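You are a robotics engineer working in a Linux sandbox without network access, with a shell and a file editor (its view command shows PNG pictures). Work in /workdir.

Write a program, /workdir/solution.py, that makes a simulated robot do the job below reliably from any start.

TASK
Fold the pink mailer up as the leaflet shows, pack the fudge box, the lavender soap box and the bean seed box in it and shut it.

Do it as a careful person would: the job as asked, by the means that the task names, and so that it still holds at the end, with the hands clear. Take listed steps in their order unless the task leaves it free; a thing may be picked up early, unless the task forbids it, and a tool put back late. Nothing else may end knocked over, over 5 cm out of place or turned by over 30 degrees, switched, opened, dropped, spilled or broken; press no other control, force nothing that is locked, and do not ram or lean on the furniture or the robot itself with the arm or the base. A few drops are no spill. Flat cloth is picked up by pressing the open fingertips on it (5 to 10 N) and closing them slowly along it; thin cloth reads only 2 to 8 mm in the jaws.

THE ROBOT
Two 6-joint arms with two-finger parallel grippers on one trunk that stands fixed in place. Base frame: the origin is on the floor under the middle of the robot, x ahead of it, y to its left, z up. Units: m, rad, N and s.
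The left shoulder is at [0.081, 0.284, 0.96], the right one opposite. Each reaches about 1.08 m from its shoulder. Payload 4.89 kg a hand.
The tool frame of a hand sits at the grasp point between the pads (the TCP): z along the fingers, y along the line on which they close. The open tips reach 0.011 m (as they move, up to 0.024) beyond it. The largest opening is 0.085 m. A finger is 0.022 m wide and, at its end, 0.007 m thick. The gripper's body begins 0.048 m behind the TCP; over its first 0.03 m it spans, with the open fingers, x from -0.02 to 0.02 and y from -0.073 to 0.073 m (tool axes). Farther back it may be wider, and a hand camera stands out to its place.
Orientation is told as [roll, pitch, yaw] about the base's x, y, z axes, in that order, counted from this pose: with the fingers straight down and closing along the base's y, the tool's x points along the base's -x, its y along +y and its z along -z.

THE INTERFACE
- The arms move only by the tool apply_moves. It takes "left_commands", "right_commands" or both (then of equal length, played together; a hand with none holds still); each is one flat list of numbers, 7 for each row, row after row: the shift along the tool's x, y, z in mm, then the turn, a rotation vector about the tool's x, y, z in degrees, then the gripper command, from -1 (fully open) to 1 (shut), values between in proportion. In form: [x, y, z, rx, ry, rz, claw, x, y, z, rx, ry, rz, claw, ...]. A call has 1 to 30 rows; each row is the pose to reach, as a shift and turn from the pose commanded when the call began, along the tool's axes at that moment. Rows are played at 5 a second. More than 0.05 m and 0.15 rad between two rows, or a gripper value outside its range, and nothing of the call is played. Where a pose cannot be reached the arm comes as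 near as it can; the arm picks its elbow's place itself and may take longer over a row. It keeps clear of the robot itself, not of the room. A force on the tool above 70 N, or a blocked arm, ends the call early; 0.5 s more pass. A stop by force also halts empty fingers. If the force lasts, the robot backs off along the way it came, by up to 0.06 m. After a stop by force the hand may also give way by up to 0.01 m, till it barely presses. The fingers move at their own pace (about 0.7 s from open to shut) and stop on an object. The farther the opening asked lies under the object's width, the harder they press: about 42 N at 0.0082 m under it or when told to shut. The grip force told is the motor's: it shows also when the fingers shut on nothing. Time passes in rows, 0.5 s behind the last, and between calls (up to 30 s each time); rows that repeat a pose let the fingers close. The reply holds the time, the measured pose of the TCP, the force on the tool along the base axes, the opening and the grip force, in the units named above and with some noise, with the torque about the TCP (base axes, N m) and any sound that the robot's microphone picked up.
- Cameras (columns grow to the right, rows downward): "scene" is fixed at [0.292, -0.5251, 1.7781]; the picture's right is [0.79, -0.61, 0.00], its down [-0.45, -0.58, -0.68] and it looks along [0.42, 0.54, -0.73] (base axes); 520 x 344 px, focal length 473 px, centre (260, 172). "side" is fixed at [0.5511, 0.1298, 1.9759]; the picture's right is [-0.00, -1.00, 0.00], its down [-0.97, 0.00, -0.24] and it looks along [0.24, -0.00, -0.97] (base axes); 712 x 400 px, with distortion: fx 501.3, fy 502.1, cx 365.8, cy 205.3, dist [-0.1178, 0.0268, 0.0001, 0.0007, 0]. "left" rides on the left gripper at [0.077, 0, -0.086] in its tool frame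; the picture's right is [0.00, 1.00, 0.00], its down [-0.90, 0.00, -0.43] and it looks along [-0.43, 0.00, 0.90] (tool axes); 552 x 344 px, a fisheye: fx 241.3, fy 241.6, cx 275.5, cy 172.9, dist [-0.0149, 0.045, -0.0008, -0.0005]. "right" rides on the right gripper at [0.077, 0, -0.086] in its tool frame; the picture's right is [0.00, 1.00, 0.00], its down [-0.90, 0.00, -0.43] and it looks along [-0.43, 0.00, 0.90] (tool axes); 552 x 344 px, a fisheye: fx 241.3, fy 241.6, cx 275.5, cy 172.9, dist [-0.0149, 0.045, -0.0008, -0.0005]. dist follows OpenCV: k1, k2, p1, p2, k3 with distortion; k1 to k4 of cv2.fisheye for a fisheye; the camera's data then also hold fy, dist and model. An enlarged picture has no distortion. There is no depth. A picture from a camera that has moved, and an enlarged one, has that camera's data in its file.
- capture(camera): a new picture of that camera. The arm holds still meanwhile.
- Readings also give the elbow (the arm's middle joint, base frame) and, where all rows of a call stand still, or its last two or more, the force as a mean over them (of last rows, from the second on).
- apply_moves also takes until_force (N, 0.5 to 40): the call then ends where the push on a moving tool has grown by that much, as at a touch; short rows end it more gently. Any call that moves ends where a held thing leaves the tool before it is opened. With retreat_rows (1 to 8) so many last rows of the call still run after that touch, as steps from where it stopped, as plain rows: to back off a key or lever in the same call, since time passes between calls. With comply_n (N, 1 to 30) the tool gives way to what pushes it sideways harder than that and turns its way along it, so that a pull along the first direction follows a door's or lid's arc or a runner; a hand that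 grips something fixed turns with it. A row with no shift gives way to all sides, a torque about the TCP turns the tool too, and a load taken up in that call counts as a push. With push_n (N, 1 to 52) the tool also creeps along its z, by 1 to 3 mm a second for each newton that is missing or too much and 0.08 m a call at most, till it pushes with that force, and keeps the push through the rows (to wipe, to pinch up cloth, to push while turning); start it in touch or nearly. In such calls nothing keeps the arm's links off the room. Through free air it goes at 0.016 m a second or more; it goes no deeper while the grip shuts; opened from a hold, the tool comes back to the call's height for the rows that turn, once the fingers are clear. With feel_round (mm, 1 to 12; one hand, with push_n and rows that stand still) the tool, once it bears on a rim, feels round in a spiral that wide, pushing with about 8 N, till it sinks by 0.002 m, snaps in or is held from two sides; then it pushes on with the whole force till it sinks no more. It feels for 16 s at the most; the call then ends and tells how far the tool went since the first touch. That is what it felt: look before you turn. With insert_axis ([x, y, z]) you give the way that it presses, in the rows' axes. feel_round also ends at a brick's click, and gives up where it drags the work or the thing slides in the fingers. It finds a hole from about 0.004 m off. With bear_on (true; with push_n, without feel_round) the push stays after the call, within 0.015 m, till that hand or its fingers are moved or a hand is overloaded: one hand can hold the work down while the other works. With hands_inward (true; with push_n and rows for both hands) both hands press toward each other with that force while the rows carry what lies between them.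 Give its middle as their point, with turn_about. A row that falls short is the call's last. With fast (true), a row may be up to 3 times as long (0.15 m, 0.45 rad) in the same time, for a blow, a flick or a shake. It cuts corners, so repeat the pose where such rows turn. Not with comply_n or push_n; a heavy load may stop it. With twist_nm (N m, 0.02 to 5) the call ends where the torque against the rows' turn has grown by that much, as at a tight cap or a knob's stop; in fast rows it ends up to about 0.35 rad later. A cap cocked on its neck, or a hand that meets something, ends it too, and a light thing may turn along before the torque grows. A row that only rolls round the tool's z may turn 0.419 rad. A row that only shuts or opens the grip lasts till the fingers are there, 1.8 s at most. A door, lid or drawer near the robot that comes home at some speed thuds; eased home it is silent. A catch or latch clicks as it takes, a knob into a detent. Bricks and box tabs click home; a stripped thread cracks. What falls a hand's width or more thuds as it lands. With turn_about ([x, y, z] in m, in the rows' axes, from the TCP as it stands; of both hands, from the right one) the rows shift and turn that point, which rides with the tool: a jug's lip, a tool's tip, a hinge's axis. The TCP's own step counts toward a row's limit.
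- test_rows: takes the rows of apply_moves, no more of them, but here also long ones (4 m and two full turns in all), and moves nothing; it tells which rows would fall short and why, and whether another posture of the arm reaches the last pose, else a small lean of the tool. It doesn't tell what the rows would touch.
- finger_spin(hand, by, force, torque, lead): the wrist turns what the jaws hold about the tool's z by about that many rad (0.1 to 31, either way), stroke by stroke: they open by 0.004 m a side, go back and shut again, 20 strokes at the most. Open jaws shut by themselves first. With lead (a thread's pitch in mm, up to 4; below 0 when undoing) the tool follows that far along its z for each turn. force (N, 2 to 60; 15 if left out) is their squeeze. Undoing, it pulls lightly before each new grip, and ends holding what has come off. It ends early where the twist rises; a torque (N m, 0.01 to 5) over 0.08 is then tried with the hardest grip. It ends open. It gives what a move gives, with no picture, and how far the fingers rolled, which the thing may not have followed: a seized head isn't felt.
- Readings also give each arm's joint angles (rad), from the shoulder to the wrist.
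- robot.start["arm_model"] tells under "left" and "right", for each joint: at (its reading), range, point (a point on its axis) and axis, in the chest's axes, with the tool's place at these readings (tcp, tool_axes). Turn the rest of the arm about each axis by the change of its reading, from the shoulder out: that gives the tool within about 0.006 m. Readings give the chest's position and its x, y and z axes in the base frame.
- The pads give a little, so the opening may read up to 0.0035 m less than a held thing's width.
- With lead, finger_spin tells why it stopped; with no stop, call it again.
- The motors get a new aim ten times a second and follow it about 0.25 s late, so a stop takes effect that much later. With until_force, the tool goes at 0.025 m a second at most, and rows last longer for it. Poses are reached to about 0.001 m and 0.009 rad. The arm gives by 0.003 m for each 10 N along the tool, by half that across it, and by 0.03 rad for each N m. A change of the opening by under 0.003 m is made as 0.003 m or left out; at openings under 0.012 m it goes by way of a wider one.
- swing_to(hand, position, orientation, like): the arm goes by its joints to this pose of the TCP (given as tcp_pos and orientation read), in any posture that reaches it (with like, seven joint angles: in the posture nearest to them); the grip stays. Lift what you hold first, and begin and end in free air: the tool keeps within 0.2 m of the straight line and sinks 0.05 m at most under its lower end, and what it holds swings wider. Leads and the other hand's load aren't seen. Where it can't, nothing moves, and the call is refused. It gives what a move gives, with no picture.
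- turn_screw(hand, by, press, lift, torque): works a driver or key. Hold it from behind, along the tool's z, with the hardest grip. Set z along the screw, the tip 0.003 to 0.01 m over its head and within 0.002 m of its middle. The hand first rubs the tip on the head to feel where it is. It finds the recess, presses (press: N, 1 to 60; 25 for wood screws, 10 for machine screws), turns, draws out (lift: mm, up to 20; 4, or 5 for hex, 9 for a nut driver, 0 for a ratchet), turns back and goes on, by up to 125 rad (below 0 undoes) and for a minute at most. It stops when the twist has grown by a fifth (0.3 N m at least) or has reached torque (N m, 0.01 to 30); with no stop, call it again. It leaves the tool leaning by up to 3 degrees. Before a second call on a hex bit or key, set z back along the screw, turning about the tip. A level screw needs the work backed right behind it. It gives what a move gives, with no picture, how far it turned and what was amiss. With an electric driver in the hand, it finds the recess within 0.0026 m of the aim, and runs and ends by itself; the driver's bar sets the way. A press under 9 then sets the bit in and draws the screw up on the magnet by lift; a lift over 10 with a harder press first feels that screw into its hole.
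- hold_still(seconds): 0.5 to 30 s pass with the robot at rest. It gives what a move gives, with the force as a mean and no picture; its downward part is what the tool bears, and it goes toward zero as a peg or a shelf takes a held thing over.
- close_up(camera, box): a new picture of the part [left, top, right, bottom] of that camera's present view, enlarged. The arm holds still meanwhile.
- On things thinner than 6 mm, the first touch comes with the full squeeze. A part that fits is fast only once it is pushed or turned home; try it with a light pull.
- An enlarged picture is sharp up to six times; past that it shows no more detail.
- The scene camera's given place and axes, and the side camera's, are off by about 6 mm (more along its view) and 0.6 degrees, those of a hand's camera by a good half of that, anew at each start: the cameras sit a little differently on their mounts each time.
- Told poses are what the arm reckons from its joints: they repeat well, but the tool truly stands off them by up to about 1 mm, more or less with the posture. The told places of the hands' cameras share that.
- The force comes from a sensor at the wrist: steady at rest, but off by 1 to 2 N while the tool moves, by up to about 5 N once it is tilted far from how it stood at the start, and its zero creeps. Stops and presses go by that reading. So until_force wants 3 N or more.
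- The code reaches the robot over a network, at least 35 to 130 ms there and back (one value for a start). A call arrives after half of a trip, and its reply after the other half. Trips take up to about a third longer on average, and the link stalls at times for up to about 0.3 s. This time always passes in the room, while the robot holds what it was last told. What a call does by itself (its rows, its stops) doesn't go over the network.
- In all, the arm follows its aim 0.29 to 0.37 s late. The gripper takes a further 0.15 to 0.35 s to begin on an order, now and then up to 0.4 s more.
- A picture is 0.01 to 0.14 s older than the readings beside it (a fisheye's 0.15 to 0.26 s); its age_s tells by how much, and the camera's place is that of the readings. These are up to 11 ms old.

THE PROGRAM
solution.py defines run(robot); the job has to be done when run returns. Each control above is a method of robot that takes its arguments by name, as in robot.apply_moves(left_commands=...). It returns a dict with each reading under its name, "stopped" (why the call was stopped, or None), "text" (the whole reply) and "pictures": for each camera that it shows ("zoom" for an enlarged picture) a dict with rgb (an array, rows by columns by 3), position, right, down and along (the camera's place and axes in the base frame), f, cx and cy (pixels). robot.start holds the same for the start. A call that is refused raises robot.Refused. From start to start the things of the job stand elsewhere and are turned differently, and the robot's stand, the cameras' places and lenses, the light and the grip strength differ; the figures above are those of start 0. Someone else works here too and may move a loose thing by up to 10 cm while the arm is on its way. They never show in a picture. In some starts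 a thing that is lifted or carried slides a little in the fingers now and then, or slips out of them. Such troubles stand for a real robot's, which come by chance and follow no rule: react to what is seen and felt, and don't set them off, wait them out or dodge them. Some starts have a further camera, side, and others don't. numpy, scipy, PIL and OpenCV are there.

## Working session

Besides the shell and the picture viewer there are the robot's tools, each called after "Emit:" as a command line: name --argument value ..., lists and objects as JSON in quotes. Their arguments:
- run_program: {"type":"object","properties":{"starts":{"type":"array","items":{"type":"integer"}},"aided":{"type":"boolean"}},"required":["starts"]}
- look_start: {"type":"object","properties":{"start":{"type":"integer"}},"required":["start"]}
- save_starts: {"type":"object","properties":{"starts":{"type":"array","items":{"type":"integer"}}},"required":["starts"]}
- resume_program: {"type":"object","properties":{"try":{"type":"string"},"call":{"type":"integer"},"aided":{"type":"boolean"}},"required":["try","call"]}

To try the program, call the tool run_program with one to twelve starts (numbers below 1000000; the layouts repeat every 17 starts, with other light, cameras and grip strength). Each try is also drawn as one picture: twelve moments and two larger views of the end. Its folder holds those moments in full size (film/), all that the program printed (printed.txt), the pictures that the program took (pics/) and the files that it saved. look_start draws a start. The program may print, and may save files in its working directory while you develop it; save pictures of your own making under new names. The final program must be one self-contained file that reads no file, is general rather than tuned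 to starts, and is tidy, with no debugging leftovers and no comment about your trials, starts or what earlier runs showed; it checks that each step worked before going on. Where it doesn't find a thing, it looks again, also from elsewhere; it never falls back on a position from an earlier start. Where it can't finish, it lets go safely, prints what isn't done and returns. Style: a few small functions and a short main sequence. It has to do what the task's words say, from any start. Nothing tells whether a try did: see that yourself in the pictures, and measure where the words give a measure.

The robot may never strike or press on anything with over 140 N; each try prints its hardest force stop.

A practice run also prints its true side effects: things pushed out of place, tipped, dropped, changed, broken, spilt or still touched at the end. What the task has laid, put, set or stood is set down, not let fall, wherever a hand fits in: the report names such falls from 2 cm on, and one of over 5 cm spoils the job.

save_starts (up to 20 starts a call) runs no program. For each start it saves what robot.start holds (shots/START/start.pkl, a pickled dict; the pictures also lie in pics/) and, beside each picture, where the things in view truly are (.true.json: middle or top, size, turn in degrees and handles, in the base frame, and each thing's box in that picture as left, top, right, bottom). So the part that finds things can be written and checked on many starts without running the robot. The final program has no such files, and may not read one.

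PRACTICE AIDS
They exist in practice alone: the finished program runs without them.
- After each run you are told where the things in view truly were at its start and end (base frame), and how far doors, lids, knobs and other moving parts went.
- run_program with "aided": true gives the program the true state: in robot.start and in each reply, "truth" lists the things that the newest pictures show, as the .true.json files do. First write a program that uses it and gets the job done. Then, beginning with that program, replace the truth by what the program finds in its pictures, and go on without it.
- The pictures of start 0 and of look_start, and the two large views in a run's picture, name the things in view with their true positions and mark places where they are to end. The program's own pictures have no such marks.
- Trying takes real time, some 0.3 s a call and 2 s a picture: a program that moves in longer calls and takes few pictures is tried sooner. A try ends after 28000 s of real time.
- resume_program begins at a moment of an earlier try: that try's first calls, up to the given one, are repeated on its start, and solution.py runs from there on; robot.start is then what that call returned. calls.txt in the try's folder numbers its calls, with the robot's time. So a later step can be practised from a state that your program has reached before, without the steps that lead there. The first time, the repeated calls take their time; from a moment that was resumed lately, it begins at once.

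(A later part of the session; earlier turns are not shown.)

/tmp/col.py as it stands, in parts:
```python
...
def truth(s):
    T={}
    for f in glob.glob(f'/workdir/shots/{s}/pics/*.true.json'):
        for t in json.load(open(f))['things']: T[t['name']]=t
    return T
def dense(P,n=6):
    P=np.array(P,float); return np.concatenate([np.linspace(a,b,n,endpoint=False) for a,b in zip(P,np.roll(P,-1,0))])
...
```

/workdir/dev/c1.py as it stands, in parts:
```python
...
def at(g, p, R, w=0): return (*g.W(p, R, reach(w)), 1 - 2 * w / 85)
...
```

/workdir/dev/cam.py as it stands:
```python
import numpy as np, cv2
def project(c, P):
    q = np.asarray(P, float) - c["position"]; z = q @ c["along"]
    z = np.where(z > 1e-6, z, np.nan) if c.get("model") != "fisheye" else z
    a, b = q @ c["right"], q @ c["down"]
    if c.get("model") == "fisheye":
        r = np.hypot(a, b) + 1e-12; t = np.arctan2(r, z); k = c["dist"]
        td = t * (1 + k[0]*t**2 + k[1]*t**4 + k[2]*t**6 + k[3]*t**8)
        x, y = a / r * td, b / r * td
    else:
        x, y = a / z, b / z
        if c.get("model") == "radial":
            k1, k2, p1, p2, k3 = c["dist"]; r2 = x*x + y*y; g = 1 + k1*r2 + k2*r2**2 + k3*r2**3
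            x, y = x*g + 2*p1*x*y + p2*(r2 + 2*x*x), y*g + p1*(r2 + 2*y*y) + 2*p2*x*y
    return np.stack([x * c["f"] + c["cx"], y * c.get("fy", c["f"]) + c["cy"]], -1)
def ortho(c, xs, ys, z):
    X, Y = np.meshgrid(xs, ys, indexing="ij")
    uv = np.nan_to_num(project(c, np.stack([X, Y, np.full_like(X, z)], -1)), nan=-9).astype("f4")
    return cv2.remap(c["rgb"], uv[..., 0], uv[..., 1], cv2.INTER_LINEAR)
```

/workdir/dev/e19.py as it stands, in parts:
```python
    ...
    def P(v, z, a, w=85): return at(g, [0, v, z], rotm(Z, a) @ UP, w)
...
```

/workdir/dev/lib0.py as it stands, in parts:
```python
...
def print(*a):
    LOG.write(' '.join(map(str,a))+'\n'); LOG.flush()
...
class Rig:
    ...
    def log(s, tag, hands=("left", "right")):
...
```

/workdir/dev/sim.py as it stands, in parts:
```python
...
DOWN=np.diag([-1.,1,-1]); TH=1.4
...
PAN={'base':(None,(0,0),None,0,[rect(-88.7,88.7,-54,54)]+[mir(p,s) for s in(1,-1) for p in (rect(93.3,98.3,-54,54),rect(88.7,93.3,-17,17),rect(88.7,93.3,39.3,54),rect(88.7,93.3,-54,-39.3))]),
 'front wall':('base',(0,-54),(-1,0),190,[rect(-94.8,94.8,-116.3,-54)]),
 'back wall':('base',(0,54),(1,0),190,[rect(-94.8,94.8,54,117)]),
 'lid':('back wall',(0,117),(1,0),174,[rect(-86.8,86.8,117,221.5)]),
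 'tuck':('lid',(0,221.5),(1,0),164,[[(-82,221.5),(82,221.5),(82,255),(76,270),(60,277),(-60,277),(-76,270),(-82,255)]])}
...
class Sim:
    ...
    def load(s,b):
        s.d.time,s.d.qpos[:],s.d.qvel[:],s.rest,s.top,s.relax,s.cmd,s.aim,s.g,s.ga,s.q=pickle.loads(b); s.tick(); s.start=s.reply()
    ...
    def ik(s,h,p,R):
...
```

View /workdir/my/m.png

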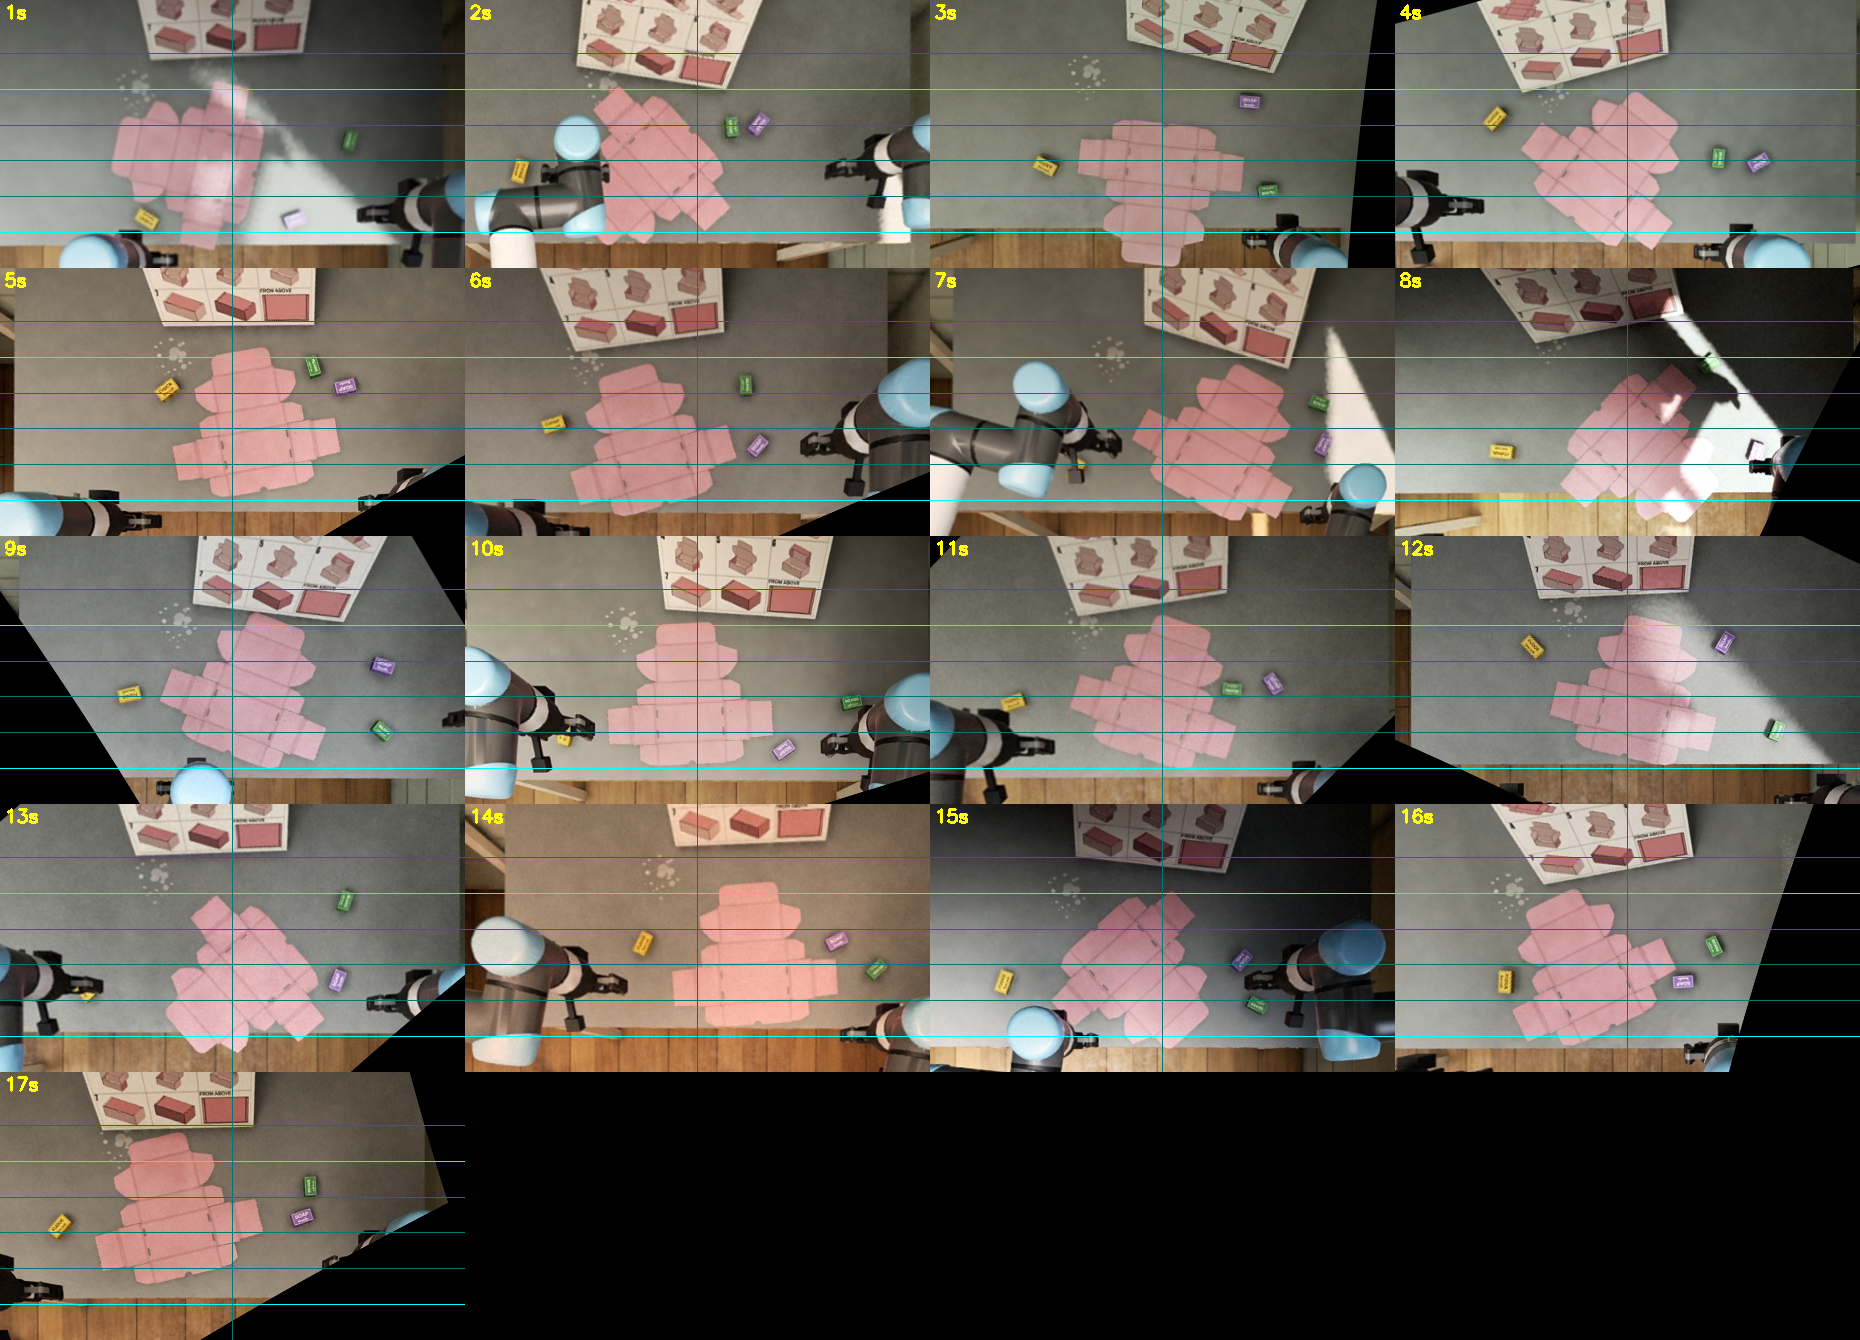

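```bash
cd /workdir; cat > /tmp/r.py <<'E'
import sys; sys.path.insert(0,'/tmp'); sys.path.insert(0,'/workdir/dev')
from col import *
from sim import *
np.set_printoptions(precision=3,suppress=True,linewidth=200)
S=Sim((593,10),-90,565)
for h in('left','right'):
    A=S.arm[h]; print(h,np.array(A['point'])[0],np.array(A['range']).tolist())
# reach with a vertical tool
for z in(0.765,0.87):
  for y in(0,0.28,0.5):
    S.q['left']=np.array(S.arm['left']['at']); x=0.7
    while True:
        S.warn=set(); S.ik('left',np.array([x,y,z]),DOWN)
        if 'left unreachable' in S.warn: break
        x+=0.005
    print(z,y,round(x,3),round(np.hypot(x-.081,y-.284),3))
def poly(t):
    a=np.radians(t['yaw']); R=np.array([[np.cos(a),-np.sin(a)],[np.sin(a),np.cos(a)]]); w,d=np.array(t['size'][:2])/2
    return dense([(-w,-d),(w,-d),(w,d),(-w,d)],12)@R.T+t['centre'][:2]
for s in range(1,18):
    T=truth(s); st=pickle.load(open(f'/workdir/shots/{s}/start.pkl','rb')); m=T['pink mailer']; a=np.radians(m['yaw']); R=np.array([[np.cos(a),-np.sin(a)],[np.sin(a),np.cos(a)]])
    O=np.vstack([dense(p,10) for n in PAN for p in PAN[n][4]])/1000@R.T+m['centre'][:2]
    I=[T[n] for n in('fudge box','lavender soap box','bean seed box')]; P=[poly(t) for t in I]
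    d=lambda A,B:np.linalg.norm(A[:,None]-B[None],axis=2).min()*1000
    C=np.array([[100,228],[-100,228],[156,-66],[-156,-66]])/1000@R.T+m['centre'][:2]
    print(s,'chest',np.array(st['chest position']),'gap %.0f'%d(P[1],P[2]),'blank',[int(d(p,O)) for p in P],'reach',[round(np.hypot(t['centre'][0]-.081,abs(t['centre'][1])-.284),2) for t in I],'corner x,y',C[C[:,0].argmax()], 'tcp',st['left_tcp_pos'],st['right_tcp_pos'])
E
python3 /tmp/r.py | sed 's/np.float64//g'
```

```text
left [0.06 0.42 0.  ] [[-2.96706, 2.96706], [-1.65806, 1.95477], [0.0, 0.0], [0.03491, 2.86234], [-1.15192, 4.76475], [-2.96706, 2.96706], [-3.05433, 3.05433]]
right [ 0.06 -0.42  0.  ] [[-2.96706, 2.96706], [-1.65806, 1.95477], [0.0, 0.0], [0.03491, 2.86234], [-1.15192, 4.76475], [-2.96706, 2.96706], [-3.05433, 3.05433]]
0.765 0 0.885 0.853
0.765 0.28 0.975 0.894
0.765 0.5 0.985 0.929
0.87 0 0.875 0.843
0.87 0.28 0.965 0.884
0.87 0.5 0.97 0.915
1 chest [ 0.   -0.    0.96] gap 203 blank [18, 100, 219] reach [(0.56), (0.57), (0.77)] corner x,y [0.934 0.25 ] tcp [0.5313, 0.179, 1.0159] [0.614, -0.3082, 1.0271]
2 chest [-0.    0.    0.96] gap 27 blank [130, 110, 52] reach [(0.72), (0.82), (0.83)] corner x,y [0.961 0.162] tcp [0.6674, 0.3492, 1.0167] [0.6877, -0.2775, 0.9895]
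3 chest [ 0.   -0.    0.96] gap 213 blank [51, 101, 43] reach [(0.71), (0.89), (0.64)] corner x,y [0.881 0.154] tcp [0.5239, 0.1989, 1.037] [0.6481, -0.2468, 1.0016]
4 chest [ 0.   -0.    0.96] gap 63 blank [84, 185, 90] reach [(0.83), (0.72), (0.72)] corner x,y [0.968 0.027] tcp [0.6477, 0.3153, 1.0816] [0.5663, -0.2141, 1.0342]
5 chest [-0.    0.    0.96] gap 43 blank [40, 62, 39] reach [(0.83), (0.84), (0.89)] corner x,y [ 0.986 -0.129] tcp [0.5415, 0.1439, 1.0064] [0.5747, -0.3739, 1.0424]
6 chest [-0.   -0.    0.96] gap 114 blank [62, 30, 90] reach [(0.74), (0.68), (0.86)] corner x,y [0.95  0.091] tcp [0.5053, 0.2422, 1.0611] [0.666, -0.2807, 1.0477]
7 chest [0.   0.   0.96] gap 59 blank [145, 89, 73] reach [(0.6), (0.69), (0.8)] corner x,y [ 0.95  -0.143] tcp [0.6122, 0.1243, 1.0762] [0.4875, -0.3975, 0.9898]
8 chest [-0.    0.    0.96] gap 230 blank [144, 99, 39] reach [(0.66), (0.65), (0.9)] corner x,y [ 0.937 -0.068] tcp [0.5131, 0.2246, 1.0181] [0.6851, -0.4123, 0.9892]
9 chest [-0.   -0.    0.96] gap 129 blank [51, 150, 120] reach [(0.72), (0.81), (0.63)] corner x,y [ 0.995 -0.005] tcp [0.5458, 0.1264, 1.0183] [0.6766, -0.4205, 1.0315]
10 chest [-0.    0.    0.96] gap 171 blank [92, 35, 192] reach [(0.62), (0.57), (0.72)] corner x,y [ 0.964 -0.06 ] tcp [0.6155, 0.2513, 1.0296] [0.582, -0.3375, 1.0298]
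11 chest [0.   0.   0.96] gap 59 blank [120, 117, 23] reach [(0.71), (0.75), (0.74)] corner x,y [0.987 0.047] tcp [0.6235, 0.2369, 1.0766] [0.5455, -0.286, 0.9813]
12 chest [0.   0.   0.96] gap 232 blank [85, 56, 150] reach [(0.87), (0.88), (0.64)] corner x,y [0.999 0.029] tcp [0.5244, 0.1997, 1.041] [0.5402, -0.3532, 1.0749]
13 chest [ 0.   -0.    0.96] gap 162 blank [196, 28, 157] reach [(0.67), (0.68), (0.9)] corner x,y [ 0.96 -0.02] tcp [0.7094, 0.297, 1.0218] [0.6747, -0.3609, 1.0456]
14 chest [-0.    0.    0.96] gap 91 blank [87, 20, 77] reach [(0.78), (0.78), (0.73)] corner x,y [ 0.98  -0.235] tcp [0.668, 0.1724, 1.0072] [0.5755, -0.4021, 0.976]
15 chest [0.   0.   0.96] gap 73 blank [117, 72, 105] reach [(0.68), (0.73), (0.61)] corner x,y [0.972 0.036] tcp [0.5714, 0.231, 0.9892] [0.69, -0.2126, 0.9971]
16 chest [ 0.   -0.    0.96] gap 73 blank [40, 14, 103] reach [(0.67), (0.68), (0.77)] corner x,y [0.982 0.091] tcp [0.5699, 0.2262, 1.0513] [0.6191, -0.2656, 1.056]
17 chest [ 0.   -0.    0.96] gap 34 blank [70, 82, 132] reach [(0.76), (0.76), (0.85)] corner x,y [1.041 0.102] tcp [0.6005, 0.3669, 1.0738] [0.6604, -0.2602, 0.9742]
```

```bash
cd /workdir/dev; cat > p1.py <<'E'
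"""Folds the pink mailer, packs the three small boxes in it and shuts it.

Lengths are mm and angles degrees. U points to the robot's right, V away from it and Z up from the
table top. A place is (u, v, turn). The mailer's own frame sits in the middle of its base, with V
toward the lid. A side is +1 for right and -1 for left, for the hands and the mailer alike.
"""
import re
from collections import namedtuple
from itertools import combinations

import cv2
import numpy as np
from scipy.optimize import least_squares
from scipy.spatial.distance import cdist
from scipy.spatial.transform import Rotation

U, V, Z = np.eye(3)
HAND = {1: "right", -1: "left"}
TO_BASE = np.column_stack([-V, U, Z])
ORIGIN = np.zeros(3)
FULL_GAP = 85
CARD = 1.4          # half the card's thickness

Pose = namedtuple("Pose", "tip axes gap", defaults=[0])     # middle of the fingertips, tool axes, opening


class Unfinished(Exception):
    """A step did not work and cannot be put right."""


# ---------------------------------------------------------------- geometry

def unit(vector):
    return np.asarray(vector, float) / np.linalg.norm(vector)


def sincos(angle):
    return np.sin(np.radians(angle)), np.cos(np.radians(angle))


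def wrap(angle, period=360):
    return (angle + period / 2) % period - period / 2


def yaw(angle):
    s, c = sincos(angle)
    return np.array([[c, -s, 0], [s, c, 0], [0, 0, 1]])


def placed(place, points):
    """Points of a thing's own frame, in the table's frame."""
    return np.asarray(points, float) @ yaw(place[2]).T + [place[0], place[1], 0]


def tool_axes(along, camera):
    z = unit(along)
    x = unit(camera - z * (camera @ z))
    return np.column_stack([x, np.cross(z, x), z])


def lean(angle, toward, camera):
    """Tool axes of a hand that points down with its body leaning toward a direction."""
    s, c = sincos(angle)
    return tool_axes(-s * unit(toward) - c * Z, camera)


def overhang(gap):
    """How far the fingertips stand beyond the TCP at an opening."""
    return np.sqrt(57.5 ** 2 - (gap / 2 - 5.7) ** 2) - 33


UPRIGHT = tool_axes(-Z, -V)


# ---------------------------------------------------------------- the robot

class Rig:
    """The two hands, moved by poses of their fingertips, and what is known of the table."""

    def __init__(self, robot):
        self.robot, self.reading = robot, robot.start
        self.floor = np.array([0.0, 0.0, 740.0])    # the table frame's origin; its height gets measured
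        self.edge = None                            # place of the table's front edge
        self.box = None                             # place of the mailer
        self.mount = {side: np.zeros(6) for side in HAND}
        self.aim = {side: self.measured(side) for side in HAND}
        self.heard = ""

    def measured(self, side):
        """The TCP, tool axes and opening that the hand reads, in the base frame."""
        name = HAND[side]
        axes = Rotation.from_euler("xyz", self.reading[name + "_orientation"]).as_matrix() * [-1, 1, -1]
        return np.array(self.reading[name + "_tcp_pos"]) * 1000, axes, min(self.opening(side), FULL_GAP)

    def opening(self, side):
        return self.reading[HAND[side] + "_opening"] * 1000

    def force(self, side):
        return np.array(self.reading[HAND[side] + "_contact_force"]) @ TO_BASE

    def pose(self, side, frame=ORIGIN, measured=False):
        """The pose that the hand was last told, or the one it reads, in a frame."""
        tcp, axes, gap = self.measured(side) if measured else self.aim[side]
        turn = TO_BASE @ yaw(frame[2])
        tip = tcp + axes[:, 2] * overhang(gap) - self.floor - TO_BASE @ placed(frame, ORIGIN)
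        return Pose(tip @ turn, turn.T @ axes, gap)

    def rows(self, side, way, frame, step, turn):
        """Base-frame rows through the poses of a way, at most step and turn apart."""
        rows = [self.aim[side]]
        for tip, axes, gap in way:
            axes = TO_BASE @ yaw(frame[2]) @ axes
            tcp = self.floor + TO_BASE @ placed(frame, tip) - axes[:, 2] * overhang(gap)
            tcp0, axes0, gap0 = rows[-1]
            spin = Rotation.from_matrix(axes0.T @ axes).as_rotvec()
            count = np.ceil(max(np.linalg.norm(tcp - tcp0) / step, np.degrees(np.linalg.norm(spin)) / turn, 1) - 1e-6)
            rows += [(tcp0 + (tcp - tcp0) * k, axes0 @ Rotation.from_rotvec(spin * k).as_matrix(), gap0 + (gap - gap0) * k)
                     for k in np.arange(1, count + 1) / count]
        return rows[1:]

    def commands(self, side, rows):
        tcp0, axes0, _ = self.aim[side]
        return [float(number) for tcp, axes, gap in rows for number in
                (*(tcp - tcp0) @ axes0, *Rotation.from_matrix(axes0.T @ axes).as_rotvec(degrees=True),
                 np.clip(1 - 2 * gap / FULL_GAP, -1, 1))]

    def call(self, control, **arguments):
        self.reading = getattr(self.robot, control)(**arguments)
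        self.heard += " ".join(re.findall(r"heard:.*", self.reading["text"]))
        return self.reading["stopped"]

    def play(self, plan, options):
        """Plays up to 30 rows for each hand; gives why the call stopped and how many rows it got through."""
        before = dict(self.aim)
        stop = self.call("apply_moves", **{HAND[s] + "_commands": self.commands(s, plan[s]) for s in plan}, **options)
        row = re.search(r"row (\d+)", stop or "")
        for side, rows in plan.items():
            done = int(row.group(1)) if row else 1 if stop else len(rows)
            tcp, axes, _ = self.measured(side)
            if not stop:
                self.aim[side] = rows[-1]
                if np.linalg.norm(tcp - rows[-1][0]) > 9 + 0.6 * np.linalg.norm(self.force(side)):
                    self.aim[side] = (tcp, axes, rows[-1][2])
                    raise Unfinished(f"the {HAND[side]} hand cannot reach where it has to go")
                continue
            if "row's line" in stop:
                start, end = ([before[side]] + rows)[done - 1][0], rows[done - 1][0]
                along = end - start
                tcp, axes = start + along * ((tcp - start) @ along) / max(along @ along, 1e-9), rows[done - 1][1]
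            self.aim[side] = (tcp, axes, rows[done - 1][2])
        return stop, done

    def move(self, ways, frame=None, step=40, turn=8, carrying=False, **options):
        """Takes the hands along their ways, by default in the mailer's frame. Tells whether they
        got to the end: a touch that was asked for ends the move early, as does losing a carried thing."""
        frame = self.box if frame is None else frame
        for side, (tcp, axes, gap) in self.aim.items():
            if np.linalg.norm(self.force(side)) < 2.5 and np.linalg.norm(self.measured(side)[0] - tcp) > 1.8:
                self.aim[side] = (self.measured(side)[0], axes, gap)
        plan = {side: self.rows(side, way, frame, step, turn) for side, way in ways.items()}
        left = max(map(len, plan.values()))
        plan = {side: rows + rows[-1:] * (left - len(rows)) for side, rows in plan.items()}
        while left:
            stop, done = self.play({side: rows[-left:][:30] for side, rows in plan.items()}, options)
            if stop and "left the tool" not in stop and "until_force" not in options:
                raise Unfinished(f"a hand met something ({stop})")
            if stop and (carrying or "left the tool" not in stop):
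                return False
            left -= done - 1 if stop else done
        return True

    def go(self, side, way, **options):
        return self.move({side: way}, **options)

    def wait(self, seconds):
        self.call("hold_still", seconds=seconds)

    def rise(self, sides, height):
        """Lifts the hands that are lower straight up to a height."""
        low = {side: self.pose(side) for side in sides if self.pose(side).tip[2] < height - 1}
        if low:
            self.move({side: [pose._replace(tip=[*pose.tip[:2], height])] for side, pose in low.items()}, ORIGIN)

E
cat > p2.py <<'E'

# ---------------------------------------------------------------- seeing

Shape = namedtuple("Shape", "colour points normals")    # points on a thing's top rim and the way they face
HUES = {"pink": (10, 26, 0.26), "purple": (68, 26, 0.3), "green": (220, 35, 0.35), "yellow": (-80, 16, 0.7)}


def shape(colour, *lines, spacing=6):
    """A shape from (height, corners) lines that run anticlockwise round a thing."""
    points, normals = [], []
    for height, corners in lines:
        corners = np.array([(u, v, height) for u, v in corners], float)
        for a, b in zip(corners, corners[1:]):
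            count = int(np.linalg.norm(b - a) / spacing)
            points += [a + (b - a) * (k + 0.5) / count for k in range(count)]
            normals += [unit(np.cross(b - a, Z))] * count
    return Shape(colour, np.array(points), np.array(normals))


def on_side(side, corners):
    return corners if side > 0 else [(-u, v) for u, v in corners[::-1]]


def colour_masks(rgb):
    """Where each colour is, judged by hue against the grey of the table."""
    light = np.log(-np.log(1 - 0.999 * ((cv2.GaussianBlur(rgb.astype("f4"), (0, 0), 0.6) + 0.5) / 257) ** 2.2))
    tint = light[..., 0] - light[..., 1] + 1j * (light[..., 2] - light[..., 1])
    lit = rgb.max(axis=2) > 25
    grey = 0.05 - 0.2j
    for radius in (0.45, 0.3, 0.2):
        near = tint[lit & (rgb.max(axis=2) < 245) & (abs(tint - grey) < radius)]
        grey = np.median(near.real) + 1j * np.median(near.imag) if near.size > 500 else grey
    tint -= grey
    return {colour: lit & (abs(wrap(np.angle(tint, deg=True) - hue)) < width) & (abs(tint) > least)
            for colour, (hue, width, least) in HUES.items()}


class View:
    """A picture of a hand's fisheye camera. Its maps are +1 on a colour, -1 off it and 0 where that is unknown."""

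    def __init__(self, rig, side, picture):
        self.rig, self.side, self.picture = rig, side, picture
        self.axes = TO_BASE.T @ np.column_stack([picture["right"], picture["down"], picture["along"]])
        rgb = picture["rgb"]
        row, column = np.indices(rgb.shape[:2]) - np.reshape([picture["cy"], picture["cx"]], (2, 1, 1))
        past_fingers = row < 12 + 0.62 * np.maximum(0, abs(column) - 25)
        known = past_fingers & (np.hypot(row, column) < 1.08 * picture["f"])
        glare = rgb.min(axis=2) > 250
        self.maps = {colour: (known * np.where(mask, 1, -1 * ~glare)).astype("f4")
                     for colour, mask in colour_masks(rgb).items()}

    def eye(self):
        return (np.array(self.picture["position"]) * 1000 - self.rig.floor) @ TO_BASE

    def pixels(self, points):
        camera, mount = self.picture, self.rig.mount[self.side]
        ray = (points - self.eye()) @ self.axes @ Rotation.from_rotvec(mount[3:], degrees=True).as_matrix() + mount[:3]
        radius = np.hypot(ray[..., 0], ray[..., 1]) + 1e-9
        angle = np.minimum(np.arctan2(radius, ray[..., 2]), 1.5)
        bent = angle * np.polyval([*camera["dist"][::-1], 1], angle ** 2)
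        return ray[..., :2] * (bent / radius)[..., None] * [camera["f"], camera["fy"]] + [camera["cx"], camera["cy"]]

    def read(self, colour, pixels):
        return cv2.remap(self.maps[colour], pixels.astype("f4"), None, cv2.INTER_LINEAR)


def coloured(views, colour, points):
    """Positive where all views that see a grid of points show the colour there, negative where one does not."""
    seen = np.array([view.read(colour, view.pixels(points)) for view in views])
    return np.where(seen.min(axis=0) < -0.5, -1, seen.max(axis=0)).astype("f4")


def search(views, thing, turns, cell=3):
    """The place on the table where a shape matches the views best."""
    us, vs = np.arange(-660, 660, cell), np.arange(400, 1150, cell)
    size = int(abs(thing.points[:, :2]).max() * 1.5 / cell) + 4
    heights = np.unique(thing.points[:, 2])
    maps = [coloured(views, thing.colour, np.dstack(np.broadcast_arrays(us[None], vs[:, None], z))) for z in heights]
    best = []
    for angle in turns:
        score = 0
        for z, seen in zip(heights, maps):
            stencil, level = np.zeros((2 * size + 1,) * 2, "f4"), thing.points[:, 2] == z
            for offset, weight in ((-10, 1), (-5, 1), (5, -1), (10, -1)):
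                cells = np.rint(placed((0, 0, angle), (thing.points + offset * thing.normals)[level]) / cell).astype(int)
                np.add.at(stencil, (cells[:, 1] + size, cells[:, 0] + size), weight)
            score = score + cv2.filter2D(seen, -1, stencil, borderType=cv2.BORDER_CONSTANT)
        _, top, _, (column, row) = cv2.minMaxLoc(score)
        best.append((top, us[column], vs[row], angle))
    return np.array(max(best)[1:], float)


def rim_in_view(view, thing, place, span):
    """Finds a shape's outline within span pixels of where it should be. Gives the points that were found,
    their directions in the picture, how far along these they lie, and how many points were in sight."""
    outward = thing.normals @ yaw(place[2]).T
    facing = np.sum(outward * (view.eye() - placed(place, thing.points)), axis=1) > 0
    points = np.where(facing[:, None], thing.points * [1, 1, 0], thing.points)
    pixels = view.pixels(placed(place, points))
    along = view.pixels(placed(place, points) + np.cross(Z, outward)) - pixels
    across = along[:, ::-1] * [-1, 1] / np.linalg.norm(along, axis=1)[:, None]
    profile = view.read(thing.colour, pixels[:, None] + np.linspace(-span, span, 25)[:, None] * across[:, None])
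    sure = np.mean(abs(profile), axis=1) > 0.8
    found = sure & (profile[:, :3].mean(axis=1) > 0.3) & (profile[:, -3:].mean(axis=1) < -0.9)
    filled = np.maximum.accumulate(profile[:, ::-1], axis=1)
    target = np.sum(pixels * across, axis=1) + span * filled.mean(axis=1)
    return points[found], across[found], target[found], sure.sum()


def refine(rig, views, thing, place, calibrate=False):
    """Fits a shape's place, and if asked the cameras' mounts too, to its outline in the views.
    Also gives the share of the outline in sight that agrees with the fit."""
    def misfit(values):
        if calibrate:
            rig.mount = {1: values[4:10], -1: values[10:]}
        off = [np.sum(view.pixels(placed(values, points)) * across, axis=1) + values[3] - target
               for view, (points, across, target, _) in zip(views, rims)]
        prior = np.r_[1e-3, 1e-3, 1e-3, 2, np.tile([0.3] * 3 + [3] * 3, 2)][:len(values)] * (values - first)
        return np.concatenate([prior, *off])

    first = values = np.r_[place, np.zeros(13 if calibrate else 1)]
    for span in (9, 6, 4, 3):
        rims = [rim_in_view(view, thing, values, span) for view in views]
        values = least_squares(misfit, values, loss="soft_l1", f_scale=0.6).x
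    agree = np.sum(abs(misfit(values)[len(values):]) < 1.5)
    return values[:3], agree / max(sum(rim[3] for rim in rims), 0.6 * len(thing.points))


def look(rig, poses, frame=ORIGIN):
    """Views from the hands at the given poses."""
    rig.move({side: [pose] for side, pose in poses.items()}, frame)
    rig.wait(0.5)
    return [View(rig, side, rig.robot.capture(camera=HAND[side])["pictures"][HAND[side]]) for side in poses]


def survey(rig, attempt=0):
    """Views of the whole table from both hands; each further attempt looks from elsewhere."""
    u, v, z, tilt, roll = [(220, 640, 400, 6, 0), (260, 740, 360, 8, 65), (150, 650, 270, 4, 0), (380, 700, 330, 6, 20)][attempt]
    rig.rise(HAND, 260)
    return look(rig, {s: Pose([s * u, v, z], yaw(s * roll) @ lean(tilt, -V, -V)) for s in HAND})


def find(rig, thing, what, turns=range(0, 360, 4), views=None):
    """The place of a thing anywhere on the table."""
    for attempt in range(4):
        views = views if views and not attempt else survey(rig, attempt)
        place, share = refine(rig, views, thing, search(views, thing, turns))
        if share > 0.5:
            return np.array([*place[:2], wrap(place[2])])
    raise Unfinished(f"the {what} is not to be seen")


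# ---------------------------------------------------------------- the things

FRONT = [(12, -116.3), (94.7, -116.3), (94.7, -114.3), (119.7, -112), (143.7, -98.3), (143.7, -60.5)]
FLAP = [(146, -55), (161, -55), (161, -51), (168.2, -51), (227.8, -48.2), (228.5, 0), (227.8, 48.2), (168.2, 51), (161, 51), (161, 55), (146, 55)]
BACK = [(143.7, 60.5), (143.7, 98.3), (119.7, 112), (108, 113)]
LID = [(108, 127.7), (114.3, 132.3), (139.7, 163), (139.7, 194.7), (87.2, 213.3)]
TUCK = [(82, 224), (82, 255), (76, 270), (60, 277), (0, 277)]
BLANK = shape("pink", *[(2 * CARD, on_side(s, line)) for s in HAND for line in (FRONT, FLAP, BACK, LID, TUCK)])

Item = namedtuple("Item", "name length width shape")
ITEM_HEIGHT = 18
ITEMS = [Item(name, 2 * a, 2 * b, shape(colour, (ITEM_HEIGHT, [(-b, -a), (b, -a), (b, a), (-b, a), (-b, -a)]), spacing=3))
         for name, colour, a, b in (("fudge box", "yellow", 30, 17), ("lavender soap box", "purple", 28, 17), ("bean seed box", "green", 26, 16))]
E
cat > /tmp/v1.py <<'E'
import sys,time; sys.path.insert(0,'/tmp'); sys.path.insert(0,'/workdir/dev')
from col import truth,pickle,json,np,cv2
ns={}; [exec(open(f'/workdir/dev/{f}.py').read(),ns) for f in('p1','p2')]; globals().update({k:v for k,v in ns.items() if k[0]!='_'})
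np.set_printoptions(precision=1,suppress=True,linewidth=200)
def load(f):
    c=json.load(open(f+'.json')); c['rgb']=cv2.imread(f+'.png')[...,::-1].copy(); return c
def tp(t,item=False): return np.array([-t['centre'][1]*1000,t['centre'][0]*1000,wrap(t['yaw']+(0 if item else 90))])
class R: pass
def newrig(s=9):
    r=R(); r.start=pickle.load(open(f'/workdir/shots/{s}/start.pkl','rb')); return Rig(r)
if __name__=='__main__':
    rig=newrig(); views=[View(rig,-1,load('/workdir/runs/028_start9/pics/016_left')),View(rig,1,load('/workdir/runs/028_start9/pics/017_right'))]
    t=time.time(); p=search(views,BLANK,range(0,360,4)); print(p,time.time()-t); print(refine(rig,views,BLANK,p),time.time()-t); print(refine(rig,views,BLANK,p,True),rig.mount,time.time()-t)
    T=truth(9)
    for it in ITEMS:
        p=search(views,it.shape,range(0,180,10)); print(p,refine(rig,views,it.shape,p),tp(T[it.name],1),time.time()-t)
E
python3 /tmp/v1.py; tail -4 /workdir/runs/028_start9/log.txt | cut -c1-250
```

```text
[ 21. 706. 340.] 0.7302532196044922
(array([ 20.8, 706.6, 339.6]), np.float64(0.8136363636363636)) 0.7524220943450928
(array([ 20.6, 705.9, 339.4]), np.float64(0.9954441913439636)) {1: array([-1.4,  0.8, -8.9,  0.5, -0. , -0. ]), -1: array([ 1.4,  0.1,  0.5, -0.1,  0.1,  0.1])} 0.8083353042602539
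[-291.  793.  100.] (array([-293.5,  799.1,  103.7]), np.float64(1.0)) [-297.  798.  103.] 0.9505324363708496
[384. 874. 160.] (array([382.3, 882.7, 160. ]), np.float64(0.49557522123893805)) [ 399.  878. -107.] 1.0577642917633057
[396. 697.  60.] (array([399.2, 700. ,  51. ]), np.float64(1.0)) [ 398.  700. -130.] 1.1632146835327148
   text: ['stopped in row 1 (left hand): the held thing left the tool; the commanded pose is now the measured one']
#10 up t=17/40 | l [ -0.5 -54.9  16.8] e[-0.5  0.  -0.4] F[ 0.1 -0.  -0.4] op85.1 | box[-11.5 -73.7   2. ] yaw-110.0 tilt0 
#11 hold t=19/41 | l [ -0.5 -54.9  16.8] e[-0.5  0.  -0.4] F[ 0.2 -0.1 -0.2] op85.1 | r [ 390.9 -102.1  267.5] e[0. 0. 0.] F[-0.2  0.1  0.1] op85.1 | box[-11.5 -73.7   2. ] yaw-110.0 tilt0 
#12  t=23/47 | l [-219.8  639.9  400. ] e[ 0.2 -0.1 -0.2] F[-0.  -0.6  0. ] | r [220.  639.8 400.2] e[-0.1 -0.2  0. ] F[0.2 0.4 0.1] | box[ 18. 705.   2.] yaw-110.0 tilt0 
```

```bash
cd /workdir; cat > /tmp/v2.py <<'E'
from v1 import *
def paint(c):
    M=colour_masks(c['rgb']); o=(c['rgb']*0.5).astype('u1')
    for k,col in(('pink',(255,120,180)),('purple',(90,0,255)),('green',(0,255,0)),('yellow',(255,255,0))): o[M[k]]=col
    return o[...,::-1]
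if __name__=='__main__':
    ims=[paint(load(f'/workdir/runs/028_start9/pics/{n}')) for n in('016_left','017_right')]
    for s in(8,12,21,14,15,30,2,42,5,33):
        ims.append(paint(load(f'/workdir/shots/{s}/pics/000_right')))
    cv2.imwrite('/workdir/my/m.png',np.vstack([np.hstack(ims[i:i+3]) for i in range(0,12,3)]))
E
cd /tmp; python3 v2.py
```

```text
(no output)
```

View /workdir/my/m.png

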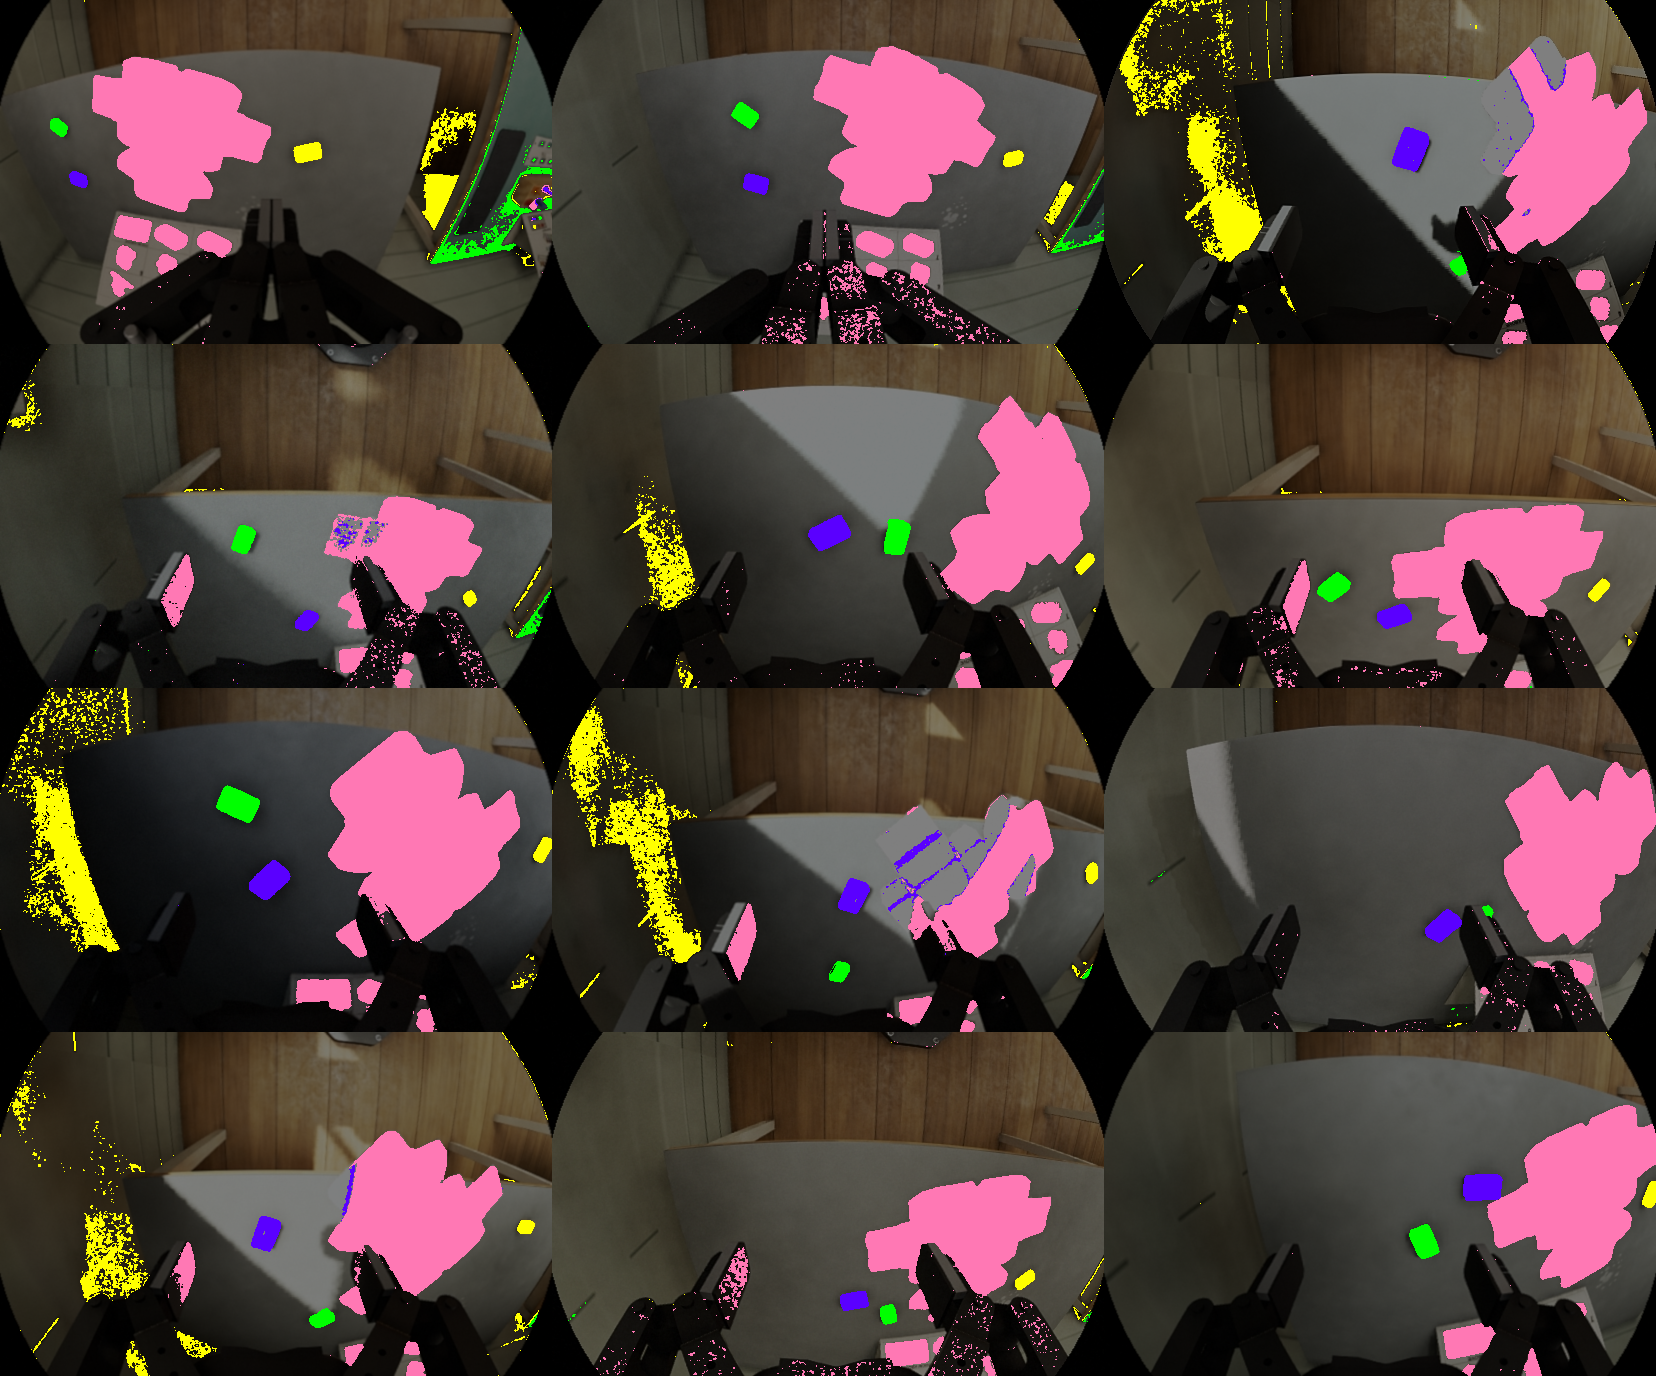

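```bash
cd /workdir/dev; cat > e20.py <<'E'
import json
def run(robot):
    rig = Rig(robot); out = {"truth": {t["name"]: t for t in robot.start["truth"]}, "views": [], "touch": []}
    def note(tag):
        for t in rig.reading.get("truth", []): out["truth"][t["name"]] = t
        out["views"].append((tag, {n: (t["centre"], t["yaw"]) for n, t in out["truth"].items() if "yaw" in t and "centre" in t}))
    try:
        for k in range(4):
            survey(rig, k); rig.wait(0.5); note(f"survey{k}")
        for it in ITEMS:
            t = out["truth"][it.name]; p = np.array([-t["centre"][1] * 1000, min(t["centre"][0] * 1000, 920), wrap(t["yaw"], 180)]); s = 1 if p[0] > 0 else -1
            look(rig, {s: Pose([0, -10, 110], UPRIGHT)}, p); rig.wait(0.5); note(it.name)
        rig.move({s: [Pose([s * 480, 690, 150], UPRIGHT), Pose([s * 520, 690, 25], UPRIGHT)] for s in HAND}, ORIGIN)
        for s in HAND:
            f0 = rig.force(s); rig.go(s, [Pose([s * 520, 690, -15], UPRIGHT)], frame=ORIGIN, step=3, until_force=4)
            a = [rig.pose(s, measured=True).tip[2], (rig.force(s) - f0)[2], rig.reading["stopped"]]
            z = rig.pose(s).tip[2]
            rig.go(s, [Pose([s * 520, 690, z - 3], UPRIGHT)] * 4, frame=ORIGIN); a += [rig.pose(s, measured=True).tip[2], (rig.force(s) - f0)[2]]
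            rig.go(s, [Pose([s * 520, 690, 40], UPRIGHT), Pose([s * 400, 500, 40], UPRIGHT), Pose([s * 400, 500, -12], UPRIGHT)], frame=ORIGIN)
            f0 = rig.force(s); rig.go(s, [Pose([s * 400, 680, -12], UPRIGHT)], frame=ORIGIN, step=5, until_force=4)
            a += [rig.pose(s, measured=True).tip[1] + 11, (rig.force(s) - f0)[1]]
            rig.go(s, [Pose([s * 400, 520, -12], UPRIGHT), Pose([s * 400, 520, 100], UPRIGHT)], frame=ORIGIN)
            out["touch"].append(a)
    except Unfinished as e: print(e)
    json.dump(out, open("out.json", "w"))
E
./mk p1.py p2.py e20.py
```

```text
(no output)
```

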